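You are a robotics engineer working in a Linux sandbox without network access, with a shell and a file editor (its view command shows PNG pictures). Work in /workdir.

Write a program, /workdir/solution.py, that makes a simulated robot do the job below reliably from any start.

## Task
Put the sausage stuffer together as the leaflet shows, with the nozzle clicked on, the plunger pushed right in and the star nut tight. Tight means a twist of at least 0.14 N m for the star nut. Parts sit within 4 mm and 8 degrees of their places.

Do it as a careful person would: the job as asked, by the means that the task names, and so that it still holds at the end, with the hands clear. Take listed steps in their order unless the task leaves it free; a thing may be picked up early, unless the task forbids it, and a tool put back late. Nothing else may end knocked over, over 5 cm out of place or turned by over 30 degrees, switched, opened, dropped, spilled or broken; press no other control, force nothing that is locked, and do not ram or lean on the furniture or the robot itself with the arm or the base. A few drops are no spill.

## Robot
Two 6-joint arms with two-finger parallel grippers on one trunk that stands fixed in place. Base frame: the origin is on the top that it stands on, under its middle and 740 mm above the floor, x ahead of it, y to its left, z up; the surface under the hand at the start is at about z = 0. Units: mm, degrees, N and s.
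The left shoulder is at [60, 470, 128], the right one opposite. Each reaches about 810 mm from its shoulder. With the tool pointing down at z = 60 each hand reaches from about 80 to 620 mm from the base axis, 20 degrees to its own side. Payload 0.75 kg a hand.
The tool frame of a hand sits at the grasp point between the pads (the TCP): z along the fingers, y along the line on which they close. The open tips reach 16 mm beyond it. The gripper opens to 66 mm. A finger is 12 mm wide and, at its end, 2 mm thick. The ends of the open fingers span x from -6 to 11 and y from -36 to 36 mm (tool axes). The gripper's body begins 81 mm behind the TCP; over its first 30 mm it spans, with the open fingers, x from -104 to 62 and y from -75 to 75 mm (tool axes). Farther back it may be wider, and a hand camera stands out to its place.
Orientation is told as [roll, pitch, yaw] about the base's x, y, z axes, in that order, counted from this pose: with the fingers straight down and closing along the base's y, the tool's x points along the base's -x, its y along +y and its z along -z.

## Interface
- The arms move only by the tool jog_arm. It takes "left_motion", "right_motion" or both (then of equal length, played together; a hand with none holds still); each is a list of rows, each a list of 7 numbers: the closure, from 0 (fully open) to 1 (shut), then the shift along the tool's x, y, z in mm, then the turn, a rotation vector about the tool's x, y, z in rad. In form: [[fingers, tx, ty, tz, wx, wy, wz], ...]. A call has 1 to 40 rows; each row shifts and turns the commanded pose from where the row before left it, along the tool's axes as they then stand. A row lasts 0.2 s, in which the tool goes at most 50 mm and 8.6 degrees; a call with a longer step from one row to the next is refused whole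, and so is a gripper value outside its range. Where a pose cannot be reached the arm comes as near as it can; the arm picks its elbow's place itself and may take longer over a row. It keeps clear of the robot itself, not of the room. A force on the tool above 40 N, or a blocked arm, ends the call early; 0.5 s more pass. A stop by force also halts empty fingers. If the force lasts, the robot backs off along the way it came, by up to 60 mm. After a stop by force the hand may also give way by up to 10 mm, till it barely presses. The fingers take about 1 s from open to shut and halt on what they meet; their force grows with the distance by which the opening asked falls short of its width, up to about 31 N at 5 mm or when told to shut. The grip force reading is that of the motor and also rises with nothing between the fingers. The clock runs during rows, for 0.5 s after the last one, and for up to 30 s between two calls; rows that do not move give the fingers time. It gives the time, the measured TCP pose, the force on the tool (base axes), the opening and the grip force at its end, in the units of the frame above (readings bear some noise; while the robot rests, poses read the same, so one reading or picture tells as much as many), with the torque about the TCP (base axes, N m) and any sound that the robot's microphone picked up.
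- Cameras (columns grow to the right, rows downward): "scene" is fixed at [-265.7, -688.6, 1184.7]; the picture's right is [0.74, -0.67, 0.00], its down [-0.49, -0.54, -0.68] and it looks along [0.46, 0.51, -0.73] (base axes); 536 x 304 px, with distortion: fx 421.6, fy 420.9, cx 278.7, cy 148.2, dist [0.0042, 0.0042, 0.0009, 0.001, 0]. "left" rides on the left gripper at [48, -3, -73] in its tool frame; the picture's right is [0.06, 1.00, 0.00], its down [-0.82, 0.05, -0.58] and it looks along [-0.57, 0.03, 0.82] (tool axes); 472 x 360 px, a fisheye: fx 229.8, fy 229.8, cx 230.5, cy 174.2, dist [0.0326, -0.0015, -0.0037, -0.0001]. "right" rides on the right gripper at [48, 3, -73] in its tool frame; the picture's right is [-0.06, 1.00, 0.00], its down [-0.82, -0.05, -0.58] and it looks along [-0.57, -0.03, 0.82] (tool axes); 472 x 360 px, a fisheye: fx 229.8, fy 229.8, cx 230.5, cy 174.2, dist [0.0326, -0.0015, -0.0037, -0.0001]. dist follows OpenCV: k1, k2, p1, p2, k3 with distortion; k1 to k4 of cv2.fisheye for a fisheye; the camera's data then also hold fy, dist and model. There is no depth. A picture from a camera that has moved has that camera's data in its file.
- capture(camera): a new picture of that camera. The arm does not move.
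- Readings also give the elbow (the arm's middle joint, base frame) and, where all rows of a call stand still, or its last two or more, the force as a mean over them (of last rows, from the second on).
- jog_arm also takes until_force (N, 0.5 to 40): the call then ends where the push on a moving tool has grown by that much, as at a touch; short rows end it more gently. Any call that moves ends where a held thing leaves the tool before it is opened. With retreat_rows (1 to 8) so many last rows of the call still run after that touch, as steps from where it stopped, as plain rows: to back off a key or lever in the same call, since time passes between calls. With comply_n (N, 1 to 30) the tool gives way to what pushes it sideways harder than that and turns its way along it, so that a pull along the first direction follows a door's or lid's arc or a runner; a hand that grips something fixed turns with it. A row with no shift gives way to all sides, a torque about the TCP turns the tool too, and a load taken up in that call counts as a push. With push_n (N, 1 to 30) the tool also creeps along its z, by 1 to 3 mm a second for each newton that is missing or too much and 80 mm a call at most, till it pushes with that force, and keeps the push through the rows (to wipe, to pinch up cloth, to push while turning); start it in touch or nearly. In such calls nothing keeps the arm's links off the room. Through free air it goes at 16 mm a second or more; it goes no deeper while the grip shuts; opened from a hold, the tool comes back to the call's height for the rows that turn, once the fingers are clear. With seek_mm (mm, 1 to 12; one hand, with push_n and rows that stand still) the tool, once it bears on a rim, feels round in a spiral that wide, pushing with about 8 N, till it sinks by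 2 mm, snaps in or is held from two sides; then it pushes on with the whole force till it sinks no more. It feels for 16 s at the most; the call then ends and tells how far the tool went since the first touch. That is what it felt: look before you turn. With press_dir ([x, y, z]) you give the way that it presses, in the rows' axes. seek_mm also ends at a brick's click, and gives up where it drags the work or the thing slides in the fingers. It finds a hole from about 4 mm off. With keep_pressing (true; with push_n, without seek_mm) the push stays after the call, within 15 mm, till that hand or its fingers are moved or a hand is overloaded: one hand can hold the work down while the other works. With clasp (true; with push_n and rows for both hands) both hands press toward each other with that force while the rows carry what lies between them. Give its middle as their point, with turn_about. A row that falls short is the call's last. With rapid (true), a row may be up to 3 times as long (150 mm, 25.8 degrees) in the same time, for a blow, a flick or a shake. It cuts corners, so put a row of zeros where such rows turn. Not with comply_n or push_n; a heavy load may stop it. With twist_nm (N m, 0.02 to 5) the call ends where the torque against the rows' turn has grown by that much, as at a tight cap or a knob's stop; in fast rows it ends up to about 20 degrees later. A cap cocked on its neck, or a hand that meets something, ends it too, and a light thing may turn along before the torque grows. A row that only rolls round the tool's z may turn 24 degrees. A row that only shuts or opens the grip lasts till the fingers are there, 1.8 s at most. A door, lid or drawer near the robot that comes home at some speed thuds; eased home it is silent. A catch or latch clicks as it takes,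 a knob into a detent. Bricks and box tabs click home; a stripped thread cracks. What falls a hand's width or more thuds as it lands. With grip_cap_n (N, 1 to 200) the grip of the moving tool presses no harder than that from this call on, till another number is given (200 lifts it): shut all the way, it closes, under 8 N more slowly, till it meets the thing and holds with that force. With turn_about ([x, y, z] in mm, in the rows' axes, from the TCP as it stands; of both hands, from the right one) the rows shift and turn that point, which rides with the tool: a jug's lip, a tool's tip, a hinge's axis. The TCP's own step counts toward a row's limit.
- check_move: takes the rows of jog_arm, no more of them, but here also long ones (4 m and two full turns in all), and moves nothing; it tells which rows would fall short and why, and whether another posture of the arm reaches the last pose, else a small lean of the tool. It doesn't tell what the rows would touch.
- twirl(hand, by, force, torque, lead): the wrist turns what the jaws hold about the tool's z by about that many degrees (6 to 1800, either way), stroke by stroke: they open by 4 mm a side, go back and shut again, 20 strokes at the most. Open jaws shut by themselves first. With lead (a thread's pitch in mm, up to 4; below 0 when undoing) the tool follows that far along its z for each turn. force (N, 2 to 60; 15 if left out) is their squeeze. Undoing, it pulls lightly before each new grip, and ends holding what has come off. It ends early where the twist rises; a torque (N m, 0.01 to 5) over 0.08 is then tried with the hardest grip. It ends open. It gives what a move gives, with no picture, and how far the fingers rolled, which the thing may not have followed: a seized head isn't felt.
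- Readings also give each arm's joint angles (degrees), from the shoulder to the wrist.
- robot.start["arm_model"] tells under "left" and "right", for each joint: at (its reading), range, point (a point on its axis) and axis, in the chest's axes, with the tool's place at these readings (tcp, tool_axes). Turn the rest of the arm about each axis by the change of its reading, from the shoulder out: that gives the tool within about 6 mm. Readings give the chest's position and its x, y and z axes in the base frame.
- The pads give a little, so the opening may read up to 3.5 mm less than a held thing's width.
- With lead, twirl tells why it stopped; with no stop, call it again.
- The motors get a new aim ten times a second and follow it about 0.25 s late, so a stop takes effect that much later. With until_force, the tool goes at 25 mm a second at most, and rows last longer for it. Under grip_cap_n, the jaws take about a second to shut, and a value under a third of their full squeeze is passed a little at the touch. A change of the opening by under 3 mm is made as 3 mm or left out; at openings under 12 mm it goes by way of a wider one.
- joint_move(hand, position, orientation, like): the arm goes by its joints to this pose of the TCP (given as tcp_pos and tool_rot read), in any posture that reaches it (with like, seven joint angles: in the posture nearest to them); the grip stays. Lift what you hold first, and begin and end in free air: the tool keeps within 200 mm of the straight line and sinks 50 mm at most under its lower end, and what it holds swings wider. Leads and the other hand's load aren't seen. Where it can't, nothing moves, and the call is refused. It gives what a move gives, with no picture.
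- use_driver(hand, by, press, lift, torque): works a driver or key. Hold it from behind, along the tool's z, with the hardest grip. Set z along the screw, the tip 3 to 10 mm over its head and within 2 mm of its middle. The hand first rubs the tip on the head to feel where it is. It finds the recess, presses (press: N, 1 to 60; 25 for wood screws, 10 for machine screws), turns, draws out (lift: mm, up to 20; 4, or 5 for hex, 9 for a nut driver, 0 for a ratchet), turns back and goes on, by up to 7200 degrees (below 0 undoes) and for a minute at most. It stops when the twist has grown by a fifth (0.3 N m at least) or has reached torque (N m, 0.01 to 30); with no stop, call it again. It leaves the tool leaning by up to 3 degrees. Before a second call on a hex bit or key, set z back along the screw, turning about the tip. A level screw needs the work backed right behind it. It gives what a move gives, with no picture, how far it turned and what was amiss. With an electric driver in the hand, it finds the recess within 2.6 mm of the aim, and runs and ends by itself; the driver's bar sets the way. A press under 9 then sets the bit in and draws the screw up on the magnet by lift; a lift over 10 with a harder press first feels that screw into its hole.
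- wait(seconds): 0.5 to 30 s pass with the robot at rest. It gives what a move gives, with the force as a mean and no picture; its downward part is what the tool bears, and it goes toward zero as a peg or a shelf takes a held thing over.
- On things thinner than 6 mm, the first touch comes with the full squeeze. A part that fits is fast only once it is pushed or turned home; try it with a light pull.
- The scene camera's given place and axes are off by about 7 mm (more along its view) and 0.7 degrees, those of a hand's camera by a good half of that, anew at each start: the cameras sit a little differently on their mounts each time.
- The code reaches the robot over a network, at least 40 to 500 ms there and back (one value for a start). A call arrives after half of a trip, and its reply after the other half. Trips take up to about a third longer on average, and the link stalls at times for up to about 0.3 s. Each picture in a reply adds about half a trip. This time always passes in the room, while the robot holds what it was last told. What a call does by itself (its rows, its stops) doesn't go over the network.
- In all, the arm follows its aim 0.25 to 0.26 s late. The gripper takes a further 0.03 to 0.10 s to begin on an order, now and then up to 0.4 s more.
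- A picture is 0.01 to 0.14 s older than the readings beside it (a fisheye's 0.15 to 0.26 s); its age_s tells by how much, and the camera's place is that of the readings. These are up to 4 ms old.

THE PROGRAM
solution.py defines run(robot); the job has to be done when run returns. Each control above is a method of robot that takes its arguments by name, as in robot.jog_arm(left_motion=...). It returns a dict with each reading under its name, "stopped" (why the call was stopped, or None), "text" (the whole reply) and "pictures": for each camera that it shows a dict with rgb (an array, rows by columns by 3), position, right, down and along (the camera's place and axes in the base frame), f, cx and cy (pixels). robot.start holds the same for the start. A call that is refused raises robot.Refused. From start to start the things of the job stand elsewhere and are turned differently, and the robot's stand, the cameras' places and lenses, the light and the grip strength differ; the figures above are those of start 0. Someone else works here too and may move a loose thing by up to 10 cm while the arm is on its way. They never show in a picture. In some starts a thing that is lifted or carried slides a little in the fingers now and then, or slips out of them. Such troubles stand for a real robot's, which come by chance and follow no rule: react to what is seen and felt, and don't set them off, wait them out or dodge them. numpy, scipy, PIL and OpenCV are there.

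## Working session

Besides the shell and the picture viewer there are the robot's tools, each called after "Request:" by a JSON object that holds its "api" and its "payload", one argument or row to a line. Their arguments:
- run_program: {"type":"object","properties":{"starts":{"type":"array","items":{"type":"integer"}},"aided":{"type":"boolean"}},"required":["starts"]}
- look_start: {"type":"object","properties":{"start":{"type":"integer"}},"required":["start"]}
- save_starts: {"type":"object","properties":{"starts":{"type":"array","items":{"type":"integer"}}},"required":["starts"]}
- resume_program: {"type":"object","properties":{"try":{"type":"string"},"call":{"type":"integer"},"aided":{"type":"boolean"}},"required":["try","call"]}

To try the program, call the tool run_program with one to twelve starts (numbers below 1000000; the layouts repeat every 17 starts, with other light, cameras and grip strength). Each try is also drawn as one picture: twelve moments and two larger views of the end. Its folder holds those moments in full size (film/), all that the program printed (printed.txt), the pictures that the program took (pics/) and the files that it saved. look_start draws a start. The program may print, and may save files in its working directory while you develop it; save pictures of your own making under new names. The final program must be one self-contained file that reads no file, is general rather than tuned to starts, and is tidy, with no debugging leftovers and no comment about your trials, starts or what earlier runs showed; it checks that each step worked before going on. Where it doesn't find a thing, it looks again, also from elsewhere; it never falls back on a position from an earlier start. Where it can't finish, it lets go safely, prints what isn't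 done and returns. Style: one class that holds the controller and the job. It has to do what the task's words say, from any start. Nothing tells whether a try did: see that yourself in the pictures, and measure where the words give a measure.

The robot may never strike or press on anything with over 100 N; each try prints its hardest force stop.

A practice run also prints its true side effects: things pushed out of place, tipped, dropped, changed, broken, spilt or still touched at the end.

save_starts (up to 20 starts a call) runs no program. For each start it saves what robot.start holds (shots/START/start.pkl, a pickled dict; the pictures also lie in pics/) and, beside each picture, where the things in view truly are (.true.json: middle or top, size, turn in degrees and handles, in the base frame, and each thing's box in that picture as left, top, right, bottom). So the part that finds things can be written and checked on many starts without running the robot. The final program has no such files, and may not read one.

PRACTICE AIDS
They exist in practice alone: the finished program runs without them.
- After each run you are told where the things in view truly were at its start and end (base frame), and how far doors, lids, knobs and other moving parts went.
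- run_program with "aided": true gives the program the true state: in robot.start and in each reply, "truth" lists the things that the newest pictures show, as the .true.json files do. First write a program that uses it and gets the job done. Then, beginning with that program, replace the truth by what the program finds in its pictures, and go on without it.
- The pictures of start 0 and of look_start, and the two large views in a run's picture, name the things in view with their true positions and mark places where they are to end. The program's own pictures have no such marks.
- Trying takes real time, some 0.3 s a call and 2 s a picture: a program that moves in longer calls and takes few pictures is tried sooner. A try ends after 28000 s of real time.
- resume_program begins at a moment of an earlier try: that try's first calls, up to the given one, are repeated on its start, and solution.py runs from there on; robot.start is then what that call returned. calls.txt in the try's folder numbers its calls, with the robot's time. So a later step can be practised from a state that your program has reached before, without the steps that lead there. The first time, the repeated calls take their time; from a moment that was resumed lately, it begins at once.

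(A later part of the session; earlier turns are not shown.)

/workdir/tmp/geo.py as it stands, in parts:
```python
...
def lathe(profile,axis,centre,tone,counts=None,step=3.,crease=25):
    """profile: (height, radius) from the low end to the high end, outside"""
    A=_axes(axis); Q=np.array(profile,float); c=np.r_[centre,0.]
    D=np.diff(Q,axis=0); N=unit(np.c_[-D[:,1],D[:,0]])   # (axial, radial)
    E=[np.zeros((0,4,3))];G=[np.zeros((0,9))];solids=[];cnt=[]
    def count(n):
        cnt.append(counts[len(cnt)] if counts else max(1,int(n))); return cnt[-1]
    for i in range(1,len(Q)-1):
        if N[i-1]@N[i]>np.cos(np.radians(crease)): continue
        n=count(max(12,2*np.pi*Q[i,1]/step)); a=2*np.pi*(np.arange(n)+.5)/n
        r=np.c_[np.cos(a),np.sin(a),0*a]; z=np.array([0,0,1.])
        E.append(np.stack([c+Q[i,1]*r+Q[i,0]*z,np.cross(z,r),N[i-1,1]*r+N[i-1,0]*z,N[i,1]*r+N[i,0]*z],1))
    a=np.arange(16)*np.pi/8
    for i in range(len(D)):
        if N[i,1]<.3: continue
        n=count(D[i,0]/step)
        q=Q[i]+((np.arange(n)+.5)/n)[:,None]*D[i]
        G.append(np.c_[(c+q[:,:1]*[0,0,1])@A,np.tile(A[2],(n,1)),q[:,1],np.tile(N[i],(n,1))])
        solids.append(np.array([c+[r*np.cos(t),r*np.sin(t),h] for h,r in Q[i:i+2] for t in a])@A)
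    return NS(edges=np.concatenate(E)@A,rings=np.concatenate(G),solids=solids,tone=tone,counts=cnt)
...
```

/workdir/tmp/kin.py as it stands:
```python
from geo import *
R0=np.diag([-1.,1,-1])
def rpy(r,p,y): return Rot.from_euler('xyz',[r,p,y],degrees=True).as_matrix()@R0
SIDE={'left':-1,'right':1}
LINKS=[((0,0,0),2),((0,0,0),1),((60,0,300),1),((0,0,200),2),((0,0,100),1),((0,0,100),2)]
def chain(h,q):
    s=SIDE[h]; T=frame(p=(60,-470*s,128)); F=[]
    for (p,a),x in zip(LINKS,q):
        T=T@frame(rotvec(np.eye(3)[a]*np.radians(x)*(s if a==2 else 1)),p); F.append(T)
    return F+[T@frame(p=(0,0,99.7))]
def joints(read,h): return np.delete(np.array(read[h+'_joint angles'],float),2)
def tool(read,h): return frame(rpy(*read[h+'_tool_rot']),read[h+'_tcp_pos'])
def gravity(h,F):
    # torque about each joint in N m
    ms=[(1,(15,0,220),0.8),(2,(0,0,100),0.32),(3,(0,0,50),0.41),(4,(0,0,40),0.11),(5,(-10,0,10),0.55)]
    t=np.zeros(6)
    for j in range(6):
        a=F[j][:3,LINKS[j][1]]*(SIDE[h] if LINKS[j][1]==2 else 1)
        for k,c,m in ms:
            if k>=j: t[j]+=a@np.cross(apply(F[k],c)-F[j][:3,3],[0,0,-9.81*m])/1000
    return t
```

```bash
cd /workdir; python3 - <<'E'
s=open('tmp/geo.py').read()
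s=s.replace("""        if N[i-1]@N[i]>np.cos(np.radians(crease)): continue
        n=count(max(12,2*np.pi*Q[i,1]/step)); a=""","""        n=count(0 if N[i-1]@N[i]>np.cos(np.radians(crease)) else max(12,2*np.pi*Q[i,1]/step))
        if not n: continue
        a=""")
s=s.replace("cnt.append(counts[len(cnt)] if counts else max(1,int(n)))","cnt.append(counts[len(cnt)] if counts else int(n))")
s=s.replace("""        if N[i,1]<.3: continue
        n=count(D[i,0]/step)
""","""        n=count(0 if N[i,1]<.3 else max(1,D[i,0]/step))
        if not n: continue
""")
open('tmp/geo.py','w').write(s)
E
time python3 tmp/t7.py
```

```text
stuffer barrel
q 0.49 rms 0.51 [0.57 0.57 0.53 0.56 0.55 0.53 0.51 0.39 0.3  0.41]
r0=10.06(1.18), x1=-77.06(0.24), rs=11.72(0.07), xb=-62.09(0.20), rb=12.16(0.09), xb2=-61.97(0.20), rn=12.04(0.09), xf=-52.10(0.19), rf=25.59(0.14), xc=-49.71(0.19), R=28.06(0.05), f0=47.25(0.10), f1=51.03(0.11), RF=32.61(0.08), ri=25.00(4.95), rh=8.14(0.21)
[[-2.26  2.59 -2.73 -0.08 -0.85  0.24]
 [-2.26  2.64 -2.91 -0.08 -0.74  0.14]
 [-2.75  2.33 -2.28 -0.02 -0.56  0.01]
 [-2.89  2.1  -1.8  -0.05 -0.28  0.03]
 [-2.51  2.23 -2.21 -0.05 -0.42  0.01]
 [-3.9  -5.22 -3.06 -0.   -0.29  0.5 ]
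 [-4.66 -4.76 -1.85  0.04  0.09  0.53]
 [ 1.07 -4.1  -8.1  -0.09  5.    1.56]
 [ 3.81 -5.92 -1.04 -0.02  0.03  0.63]
 [-4.83 -6.58 -1.24  0.05  4.66  2.52]]
sausage nozzle
q 0.82 rms 0.30 [0.85 0.87 0.94 0.92 0.72 0.86 0.8  0.84 0.76 0.73]
r0=8.11(0.06), x1=-1.26(0.31), r1=10.23(0.06), x2=18.12(0.25), R=17.38(0.04), ri=17.13(0.21)
[[-2.39 -0.28 -1.66  0.01  0.5   0.24]
 [-2.83 -0.26 -1.1   0.01  1.08  0.25]
 [-3.14 -2.07 -0.97  0.    1.85  0.58]
 [-2.67 -1.44 -2.35 -0.    0.91  0.55]
 [-1.49 -2.46 -2.16  0.04  0.67  0.31]
 [ 0.74 -8.94  0.16 -0.02  3.64  1.5 ]
 [ 1.05 -7.73 -2.65  0.01 -2.26 -1.61]
 [ 0.52 -9.37 -1.16  0.    0.9   0.86]
 [ 2.11 -9.68 -1.01 -0.02  2.88  2.54]
 [ 1.37 -9.63 -1.25  0.01  0.57  0.99]]
plunger
q 0.66 rms 0.41 [0.77 0.77 0.7  0.68 0.67 0.76 0.65 0.66 0.58 0.45]
r0=18.94(0.58), x1=-103.71(0.43), R=23.03(0.06), x2=-82.09(0.38), w=8.38(0.03), t=7.62(0.16), b=-6.96(0.22), px=91.52(0.16), pr=3.70(0.05), pz=26.19(0.36), pc=21.69(0.73), pr2=1.73(0.08)
[[-2.76  0.95 -2.62 -3.35  2.5  -0.58]
 [-2.67  0.84 -2.93 -3.74  2.79 -0.61]
 [-2.6   0.58 -0.72  1.64  1.99  0.02]
 [-2.28  0.84 -1.54 -0.12  2.43  0.41]
 [-1.96  0.63 -1.34  0.1   2.66  0.6 ]
 [ 2.85 -2.1  -2.69 -4.77  3.68  0.59]
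 [ 0.55 -1.88 -2.12  0.45  0.93  1.02]
 [ 2.4  -2.26 -0.39  2.43  1.75  1.55]
 [ 1.83 -2.21 -1.64 -0.9   1.89  2.53]
 [ 0.01 -2.57 -1.05 -1.09  1.12  1.77]]
stuffer lever
q 0.68 rms 0.42 [0.5  0.73 0.82 0.73 0.69 0.68 0.67 0.86 0.7  0.5 ]
c=4.65(0.41), w=11.95(0.03), t=2.25(0.06), x1=61.58(0.28), hw=10.36(0.06), ht=3.55(0.10), hx=-111.20(0.33), hr=3.64(0.15), s0=-47.41(0.39), s1=-15.44(0.41), sw=3.85(0.04), hz=-0.12(0.14), h0=62.05(0.28)
[[ -2.59  -4.13  -2.61  -7.75  -1.46   0.55]
 [ -4.13  -4.38  -1.04  -0.52  -1.87   1.37]
 [ -3.34  -3.77  -1.84  -0.81  -1.7    0.76]
 [ -3.7   -3.28  -0.87   0.89  -1.86   0.54]
 [ -3.81  -3.38  -3.29  15.25  -1.29   0.84]
 [ -5.77  -1.7   -3.44 -12.34   0.28   0.49]
 [ -6.72  -3.13  -3.16  -7.91  -0.     0.65]
 [ -5.24  -2.33  -3.1    4.51   0.33   0.5 ]
 [ -6.81  -3.    -3.17   0.15  -0.32   0.11]
 [ -5.88  -3.42  -2.02  -0.41   1.15   1.14]]
star nut
q 0.54 rms 0.44 [0.63 0.64 0.96 0.63 0.66 0.67 0.22 0.95 0.39 0.21]
a=21.89(0.25), z0=-1.01(0.18), rb=7.16(0.22)
[[  1.     3.53  -3.17  -1.3    2.32   0.58]
 [  0.64   3.56  -4.35  -1.82  -1.08   0.47]
 [  0.51   3.98  -2.14  -3.98  -3.73   0.79]
 [ -0.77   4.44  -3.55   1.05  -0.88   0.37]
 [ -1.59   3.02  -3.02  -0.04  -1.44   2.16]
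 [  7.1   -4.67  -2.49   1.45   0.     1.12]
 [  1.97  -1.11   2.74  -1.66   3.98  -9.04]
 [  7.58  -4.76  -1.42  -1.49   3.9    0.63]
 [ -4.78  -5.71 -13.59 -14.41  -6.67  12.81]
 [ -0.13  -3.85 -10.8    3.33  -8.67 -10.8 ]]
real	0m9.521s
user	0m9.023s
sys	0m0.588s
```

```bash
cd /workdir; ls; ls tmp runs; wc -l tmp/*.py; cat tmp/lib0.py
```

```text
pics
runs
shots
solution.py
start0
tmp
runs:
002_start4
003_start0
004_start5
005_start4
005_start6

tmp:
T5.pkl
T5b.pkl
a.png
b.png
basem.py
bases.pkl
c.png
cal.pkl
crop.py
fit0.py
geo.py
kin.py
lib0.py
mont.py
p_barrel.png
p_lever.png
p_nozzle.png
p_nut.png
p_plunger.png
partm.py
parts.pkl
t1.py
t2.py
t3.py
t4.py
t5.py
t6.py
t7.py
tri.py
v.py
   20 tmp/basem.py
   17 tmp/crop.py
   74 tmp/fit0.py
  146 tmp/geo.py
   21 tmp/kin.py
   37 tmp/lib0.py
   13 tmp/mont.py
   41 tmp/partm.py
    9 tmp/t1.py
   10 tmp/t2.py
   30 tmp/t3.py
   18 tmp/t4.py
   28 tmp/t5.py
   23 tmp/t6.py
   30 tmp/t7.py
    9 tmp/tri.py
   13 tmp/v.py
  539 total
import numpy as np, pickle, time
from scipy.spatial.transform import Rotation as Rot
R0=np.diag([-1.,1,-1])
def rpy(r,p,y): return Rot.from_euler('xyz',[r,p,y],degrees=True).as_matrix()@R0
def to_rpy(R): return Rot.from_matrix(R@R0).as_euler('xyz',degrees=True)
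class B:
    def __init__(s,robot):
        s.r=robot; s.last=robot.start; s.grip={'left':0.,'right':0.}; s.n=0; s.log=[]
    def pose(s,h): return np.array(s.last[h+'_tcp_pos'],float), rpy(*s.last[h+'_tool_rot'])
    def rows(s,p0,R0_,p1,R1,g,step=30,ang=7,n=None):
        rv=Rot.from_matrix(R0_.T@R1).as_rotvec()
        n=n or int(max(1,np.ceil(np.linalg.norm(p1-p0)/step),np.ceil(np.degrees(np.linalg.norm(rv))/ang)))
        out=[];R=R0_
        for i in range(n):
            out.append([g,*(R.T@(p1-p0)/n),*(rv/n)]); R=R@Rot.from_rotvec(rv/n).as_matrix()
        return [[float(x) for x in r] for r in out]
    def jog(s,h,rows,**k):
        s.last=s.r.jog_arm(**{h+'_motion':rows},**k); return s.last
    def go(s,h,p,R,**k):
        p0,Ra=s.pose(h)
        rows=s.rows(p0,Ra,np.array(p,float),R,s.grip[h])
        for i in range(0,len(rows),40): s.jog(h,rows[i:i+40],**k)
        p1,R1=s.pose(h)
        print(h,'go',np.round(p,1),np.round(to_rpy(R),1),'err',np.round(p1-p,1),np.round(np.degrees(Rot.from_matrix(R1@R.T).as_rotvec()),1),s.last['stopped'],'F',s.last[h+'_force'],'J',s.last[h+'_joint angles'],'t',s.last['time_s'])
    def snap(s,cam,tag=''):
        r=s.r.capture(camera=cam)
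        d=dict(r['pictures'][cam]); d['cam']=cam; d['tag']=tag; d['read']={k:v for k,v in s.last.items() if k not in('pictures',)}
        d['truth']=r.get('truth')
        s.log.append(d); return d
    def save(s):
        pickle.dump(s.log,open('log.pkl','wb'))
def look_pose(campos,target,roll=0,hand='left'):
    """tool pose with the camera at campos looking at target, tool y level"""
    a=np.array(target,float)-campos; a/=np.linalg.norm(a)
    yaw=np.degrees(np.arctan2(a[1],a[0])); el=np.degrees(np.arctan2(np.hypot(a[0],a[1]),-a[2]))
    R=rpy(0,35-el,yaw)
    return np.array(campos)-R@np.array([48,0,-73.]),R
```

```bash
cd /workdir; cat tmp/geo.py; cat tmp/fit0.py
```

```text
import numpy as np, cv2
from types import SimpleNamespace as NS
from scipy.spatial import ConvexHull
from scipy.spatial.transform import Rotation as Rot

def frame(R=np.eye(3), p=(0,0,0)):
    T=np.eye(4); T[:3,:3]=R; T[:3,3]=p; return T
def inv(T): return frame(T[:3,:3].T,-T[:3,:3].T@T[:3,3])
def apply(T,P): return np.asarray(P,float)@T[:3,:3].T+T[:3,3]
def rotvec(v): return Rot.from_rotvec(v).as_matrix()
def twist(d): return frame(rotvec(d[3:6]),d[:3])
def untwist(T): return np.r_[T[:3,3],Rot.from_matrix(T[:3,:3]).as_rotvec()]
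def rz(a): return rotvec([0,0,np.radians(a)])
def unit(v): return v/(np.linalg.norm(v,axis=-1,keepdims=True)+1e-12)
def cam_pose(pic):
    R=np.array([pic['right'],pic['down'],pic['along']],float).T
    U,_,V=np.linalg.svd(R); return frame(U@V,pic['position'])
def project(P,pic):
    k=pic['dist']
    if pic['model']=='fisheye':
        r=np.hypot(P[...,0],P[...,1])+1e-9; t=np.arctan2(r,P[...,2]); t2=np.minimum(t,1.45)**2
        s=t*(1+t2*(k[0]+t2*(k[1]+t2*(k[2]+t2*k[3]))))/r
        x,y=P[...,0]*s,P[...,1]*s
    else:
        z=np.maximum(P[...,2],1); a,b=P[...,0]/z,P[...,1]/z; r2=a*a+b*b; s=1+r2*(k[0]+r2*(k[1]+r2*k[4]))
        x=a*s+2*k[2]*a*b+k[3]*(r2+2*a*a); y=b*s+k[2]*(r2+2*b*b)+2*k[3]*a*b
    return np.stack([pic['f']*x+pic['cx'],pic['fy']*y+pic['cy']],-1)
def rays(px,pic):
    px=np.asarray(px,float); k=pic['dist']
    x=(px[...,0]-pic['cx'])/pic['f']; y=(px[...,1]-pic['cy'])/pic['fy']
    if pic['model']!='fisheye': return unit(np.stack([x,y,np.ones_like(x)],-1))
    d=np.hypot(x,y)+1e-9; t=d.copy()
    for _ in range(8):
        t2=t*t; t=d/(1+t2*(k[0]+t2*(k[1]+t2*(k[2]+t2*k[3]))))
    return np.stack([x/d*np.sin(t),y/d*np.sin(t),np.cos(t)],-1)

def _axes(axis): return np.roll(np.eye(3),-axis-1,0)   # rows: first, second, axis
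def hull(P): 
    return np.unique(np.round(ConvexHull(P).equations,6),axis=0)
def prism(outline,axis,lo,hi,tone,pieces=None,counts=None,step=3.,hole=False):
    """outline counter-clockwise in the two axes after `axis`"""
    A=_axes(axis); Q=np.array(outline,float); E=[]; m=len(Q)
    D=np.roll(Q,-1,0)-Q; N=unit(np.c_[D[:,1],-D[:,0],np.zeros(m)])*(-1 if hole else 1)
    cnt=[]
    def line(a,b,n1,n2):
        n=counts[len(cnt)] if counts else max(1,int(np.linalg.norm(b-a)/step)); cnt.append(n)
        s=((np.arange(n)+.5)/n)[:,None]
        E.append(np.stack(np.broadcast_arrays(a+s*(b-a),unit(b-a),n1,n2),1))
    for i in range(m):
        for h,s in((lo,-1.),(hi,1.)): line(np.r_[Q[i],h],np.r_[Q[i]+D[i],h],N[i],np.array([0,0,s]))
        if not hole: line(np.r_[Q[i],lo],np.r_[Q[i],hi],N[i-1],N[i])
    solids=[] if hole else [np.array([[*q,h] for q in Q[list(idx)] for h in(lo,hi)])@A for idx in (pieces or [range(m)])]
    return NS(edges=np.concatenate(E)@A,rings=np.zeros((0,9)),solids=solids,tone=tone,counts=cnt)
def box(lo,hi,tone,**k):
    return prism([(lo[0],lo[1]),(hi[0],lo[1]),(hi[0],hi[1]),(lo[0],hi[1])],2,lo[2],hi[2],tone,**k)
def lathe(profile,axis,centre,tone,counts=None,step=3.,crease=25):
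    """profile: (height, radius) from the low end to the high end, outside"""
    A=_axes(axis); Q=np.array(profile,float); c=np.r_[centre,0.]
    D=np.diff(Q,axis=0); N=unit(np.c_[-D[:,1],D[:,0]])   # (axial, radial)
    E=[np.zeros((0,4,3))];G=[np.zeros((0,9))];solids=[];cnt=[]
    def count(n):
        cnt.append(counts[len(cnt)] if counts else int(n)); return cnt[-1]
    for i in range(1,len(Q)-1):
        n=count(0 if N[i-1]@N[i]>np.cos(np.radians(crease)) else max(12,2*np.pi*Q[i,1]/step))
        if not n: continue
        a=2*np.pi*(np.arange(n)+.5)/n
        r=np.c_[np.cos(a),np.sin(a),0*a]; z=np.array([0,0,1.])
        E.append(np.stack([c+Q[i,1]*r+Q[i,0]*z,np.cross(z,r),N[i-1,1]*r+N[i-1,0]*z,N[i,1]*r+N[i,0]*z],1))
    a=np.arange(16)*np.pi/8
    for i in range(len(D)):
        n=count(0 if N[i,1]<.3 else max(1,D[i,0]/step))
        if not n: continue
        q=Q[i]+((np.arange(n)+.5)/n)[:,None]*D[i]
        G.append(np.c_[(c+q[:,:1]*[0,0,1])@A,np.tile(A[2],(n,1)),q[:,1],np.tile(N[i],(n,1))])
        solids.append(np.array([c+[r*np.cos(t),r*np.sin(t),h] for h,r in Q[i:i+2] for t in a])@A)
    return NS(edges=np.concatenate(E)@A,rings=np.concatenate(G),solids=solids,tone=tone,counts=cnt)
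def model(*parts,planes=True):
    m=NS(parts=parts,edges=np.concatenate([p.edges for p in parts]),rings=np.concatenate([p.rings for p in parts]),
         tone=np.array([p.tone for p in parts for _ in p.edges]+[p.tone for p in parts for _ in p.rings]))
    m.solids=[s for p in parts for s in p.solids]
    if planes: m.hulls=[hull(s) for s in m.solids]
    return m
def outline_points(m,eye):
    """all edge samples for an eye at `eye`: point, tangent, outward, seen, silhouette"""
    P,T,N1,N2=m.edges.transpose(1,0,2); v=unit(eye-P)
    f1,f2=(N1*v).sum(1),(N2*v).sum(1)
    seen=np.maximum(f1,f2)>0.02; sil=np.minimum(f1,f2)<0.02
    out=[(P,T,N1+N2,seen,sil,m.tone[:len(P)])]
    if len(m.rings):
        c,a,r,na,nr=m.rings[:,:3],m.rings[:,3:6],m.rings[:,6],m.rings[:,7],m.rings[:,8]
        e=eye-c; h=(e*a).sum(1); e=e-h[:,None]*a; d=np.linalg.norm(e,axis=1); e=unit(e)
        cs=(r-h*na/nr)/d; ok=abs(cs)<.98; cs=np.clip(cs,-1,1)
        for s in(1,-1):
            u=cs[:,None]*e+s*np.sqrt(1-cs**2)[:,None]*np.cross(a,e)
            out.append((c+r[:,None]*u,nr[:,None]*a-na[:,None]*u,nr[:,None]*u+na[:,None]*a,ok,np.ones(len(c),bool),m.tone[len(P):]))
    return [np.concatenate(x) for x in zip(*out)]
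def entry(hulls,eye,P,shrink=0.):
    """for rays eye->P (t=1 at P): the least t at which a solid is entered"""
    d=P-eye; best=np.full(len(P),np.inf)
    for H in hulls:
        a=H[:,:3]@eye+H[:,3]+shrink; b=d@H[:,:3].T
        with np.errstate(divide='ignore',invalid='ignore'): t=-a/b
        tin=np.where(b<0,t,-np.inf).max(1); tout=np.where(b>=0,t,np.inf).min(1)
        best=np.where((tin<tout)&(tout>0),np.minimum(best,tin),best)
    return best
def visible(m,T,pic,others=()):
    """T: object in camera frame"""
    eye=inv(T)[:3,3]
    P,Tn,O,seen,sil,tone=outline_points(m,eye)
    idx=np.flatnonzero(seen)
    Pc=apply(T,P[idx]); px=project(Pc,pic); h,w=pic['rgb'].shape[:2]
    ok=(px[:,0]>2)&(px[:,0]<w-3)&(px[:,1]>2)&(px[:,1]<h-3)&(Pc[:,2]>0.45*np.linalg.norm(Pc,axis=1))
    idx=idx[ok]
    ok=entry(m.hulls,eye,P[idx],0.35)>1
    for mo,To in others:
        ok&=entry(mo.hulls,inv(To)[:3,3],apply(inv(To)@T,P[idx]),-0.5)>1
    idx=idx[ok]
    Pc=apply(T,P[idx]); px=project(Pc,pic)
    t=project(Pc+0.1*Tn[idx]@T[:3,:3].T,pic)-px; n=unit(t[:,::-1]*[1,-1])
    o=project(Pc+0.1*O[idx]@T[:3,:3].T,pic)-px
    n*=np.where((n*o).sum(1)<0,-1,1)[:,None]
    return NS(idx=idx,P=P[idx],Pc=Pc,px=px,n=n,sil=sil[idx],tone=tone[idx],len=np.linalg.norm(t,axis=1)*10)
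def sample(img,px):
    px=px.astype(np.float32)
    return cv2.remap(img,px[...,0],px[...,1],cv2.INTER_LINEAR,borderMode=cv2.BORDER_REPLICATE)
def overlay(pic,items,s=3,gamma=.75,rot=True):
    im=cv2.resize(np.ascontiguousarray(pic['rgb'][:,:,::-1]),None,fx=s,fy=s,interpolation=cv2.INTER_CUBIC)
    im=(255*(im/255.)**gamma).astype(np.uint8)
    for k,(m,T) in enumerate(items):
        v=visible(m,T,pic,[it for j,it in enumerate(items) if j!=k])
        for p,si in zip(v.px,v.sil):
            cv2.circle(im,tuple(np.round(((p+.5)*s-.5)*16).astype(int)),int(8+4*s/2),(0,255,0) if si else (255,255,0),-1,cv2.LINE_AA,4)
    return np.ascontiguousarray(im[::-1,::-1]) if rot else im
def loft(lo,hi,tone,counts=None,step=3.,skip=()):
    lo,hi=np.array(lo,float),np.array(hi,float); m=len(lo); mid=(lo.mean(0)+hi.mean(0))/2
    def normal(Q):
        n=unit(np.cross(Q-Q.mean(0),np.roll(Q,-1,0)-Q.mean(0)).sum(0)); return n*np.sign(n@(Q.mean(0)-mid))
    N=[normal(np.array([lo[i],lo[(i+1)%m],hi[(i+1)%m],hi[i]])) for i in range(m)]
    E=[];cnt=[]
    def line(a,b,n1,n2):
        n=counts[len(cnt)] if counts else max(1,int(np.linalg.norm(b-a)/step)); cnt.append(n)
        s=((np.arange(n)+.5)/n)[:,None]
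        E.append(np.stack(np.broadcast_arrays(a+s*(b-a),unit(b-a),n1,n2),1))
    for i in range(m):
        line(lo[i],lo[(i+1)%m],N[i],normal(lo)); line(lo[i],hi[i],N[i-1],N[i])
    return NS(edges=np.concatenate(E),rings=np.zeros((0,9)),solids=[np.r_[lo,hi]],tone=tone,counts=cnt)
from geo import *
def prep(pic):
    if 'img' not in pic:
        im=pic['rgb'].astype(np.float32)
        im=cv2.GaussianBlur(im,(0,0),0.7)
        l=np.log(im+12); y=l.mean(2)
        pic['img']=np.dstack([y,2*(l[...,0]-l[...,1]),2*(l[...,2]-l[...,1])]).astype(np.float32)
        v=cv2.GaussianBlur(im,(0,0),1.5)
        mx=v.max(2); mn=v.min(2)
        dark=((mx<np.percentile(mx,80)*0.42)&(mx-mn<0.22*mx+4)).astype(np.uint8)
        n,lab=cv2.connectedComponents(cv2.morphologyEx(dark,cv2.MORPH_OPEN,np.ones((3,3))))
        keep=np.unique(np.r_[lab[-3],lab[:,2],lab[:,-3]]); keep=keep[keep>0]
        pic['mask']=cv2.dilate(np.isin(lab,keep).astype(np.uint8),np.ones((7,7)))
    return pic
def jac(v,pic):
    """d(normal offset)/d(twist in camera frame about the origin)"""
    g=np.stack([((project(v.Pc+0.05*e,pic)-v.px)*v.n).sum(1)/0.05 for e in np.eye(3)],1)
    return g
def profiles(v,pic,L):
    d=np.arange(-L-1,L+1.01,.5)
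    px=v.px[:,None]+d[None,:,None]*v.n[:,None]; t=v.n[:,None,::-1]*[1,-1]
    S=(sample(pic['img'],px)+sample(pic['img'],px+t)+sample(pic['img'],px-t))/3
    G=np.linalg.norm(S[:,4:]-S[:,:-4],axis=2)
    M=sample(pic['mask'],px)[:,2:-2]>0
    return d[2:-2],G,M
def peaks(v,pic,L,sig,floor=0.05):
    d,G,M=profiles(v,pic,L)
    pk=(G[:,1:-1]>=G[:,:-2])&(G[:,1:-1]>G[:,2:])&~M[:,1:-1]
    den=G[:,:-2]+G[:,2:]-2*G[:,1:-1]
    off=d[1:-1]+0.25*np.clip((G[:,:-2]-G[:,2:])/np.minimum(den,-1e-6),-1,1)
    st=G[:,1:-1]**2/(G[:,1:-1]**2+(2*floor)**2)*pk
    sc=st*np.exp(-.5*(off/sig)**2)
    k=sc.argmax(1); r=np.arange(len(k))
    return off[r,k],sc[r,k]*~M[:,len(d)//2]
def fitpose(m,T,pic,sigs=(12,9,6,4,3,2,1.5,1.2,1,1),others=(),prior=(30,.15)):
    prep(pic); T0=T
    for sig in sigs:
        v=visible(m,T,pic,others)
        off,w=peaks(v,pic,int(2.5*sig+1),sig)
        g=jac(v,pic)@T[:3,:3]; J=np.c_[g,np.cross(v.P,g)]
        Pi=np.diag([prior[0]**-2.]*3+[prior[1]**-2.]*3)*sig**2*10
        d=np.linalg.solve(J.T@(J*w[:,None])+Pi,J.T@(w*off)-Pi@untwist(inv(T0)@T)*0.1)
        T=T@twist(d)
    return T,w.mean(),np.sqrt((w*off**2).sum()/w.sum())
def bundle(build,par,free,obs,sigs,fixpose=False,verbose=True,intr=False):
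    """obs: list of [pic,T]; build(par,counts)->model"""
    for sig in sigs:
        m=build(par,None,True); counts=[p.counts for p in m.parts]
        ms=[build({**par,k:par[k]+.05},counts,False) for k in free]
        nf=len(free)+(4 if intr else 0); H=np.eye(nf)*0.02*sig**2; b=np.zeros(nf); back=[]; tot=[]
        for o in obs:
            pic,T=o[0],o[1]; prep(pic); eye=inv(T)[:3,3]
            v=visible(m,T,pic,o[2] if len(o)>2 else ()); off,w=peaks(v,pic,int(2.5*sig+1),sig)
            w=w*np.where(v.sil,1,.5)
            g=jac(v,pic)@T[:3,:3]; J=np.c_[g,np.cross(v.P,g)]
            K=np.stack([((outline_points(q,eye)[0][v.idx]-v.P)*g).sum(1)/.05 for q in ms],1) if ms else np.zeros((len(g),0))
            if intr:
                q=v.px-[pic['cx'],pic['cy']]; rn=(q*v.n).sum(1)/pic['f']
                K=np.c_[K,rn,v.n,rn*(q**2).sum(1)/pic['f']**2]
            A=J.T@(J*w[:,None])+np.diag([.01]*3+[100]*3)*sig**2*(1e9 if fixpose else 1); Ai=np.linalg.inv(A); B=J.T@(K*w[:,None]); c=J.T@(w*off)
            H+=K.T@(K*w[:,None])-B.T@Ai@B; b+=K.T@(w*off)-B.T@Ai@c; back.append((Ai,B,c)); tot.append([w.sum(),(w*off**2).sum(),len(w)])
        x=np.linalg.solve(H,b)
        for k,dx in zip(free,x): par[k]+=dx
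        if intr:
            for o in obs:
                p=o[0]; p['f']+=x[-4]; p['fy']+=x[-4]; p['cx']+=x[-3]; p['cy']+=x[-2]; p['dist']=np.array(p['dist'])+[x[-1]/p['f'],0,0,0]
        for o,(Ai,B,c) in zip(obs,back): o[1]=o[1]@twist(Ai@(c-B@x))
        tot=np.array(tot); s=tot.sum(0)
    if verbose:
        sd=np.sqrt(np.diag(np.linalg.inv(H)))*.7
        print('q %.2f rms %.2f'%(s[0]/s[2],np.sqrt(s[1]/s[0])),np.round(tot[:,0]/tot[:,2],2))
        print(', '.join(f'{k}={par[k]:.2f}({e:.2f})' for k,e in zip(free,sd)))
        if intr: p=obs[0][0]; print(p['f'],p['cx'],p['cy'],p['dist'],sd[-4:])
    return par
```

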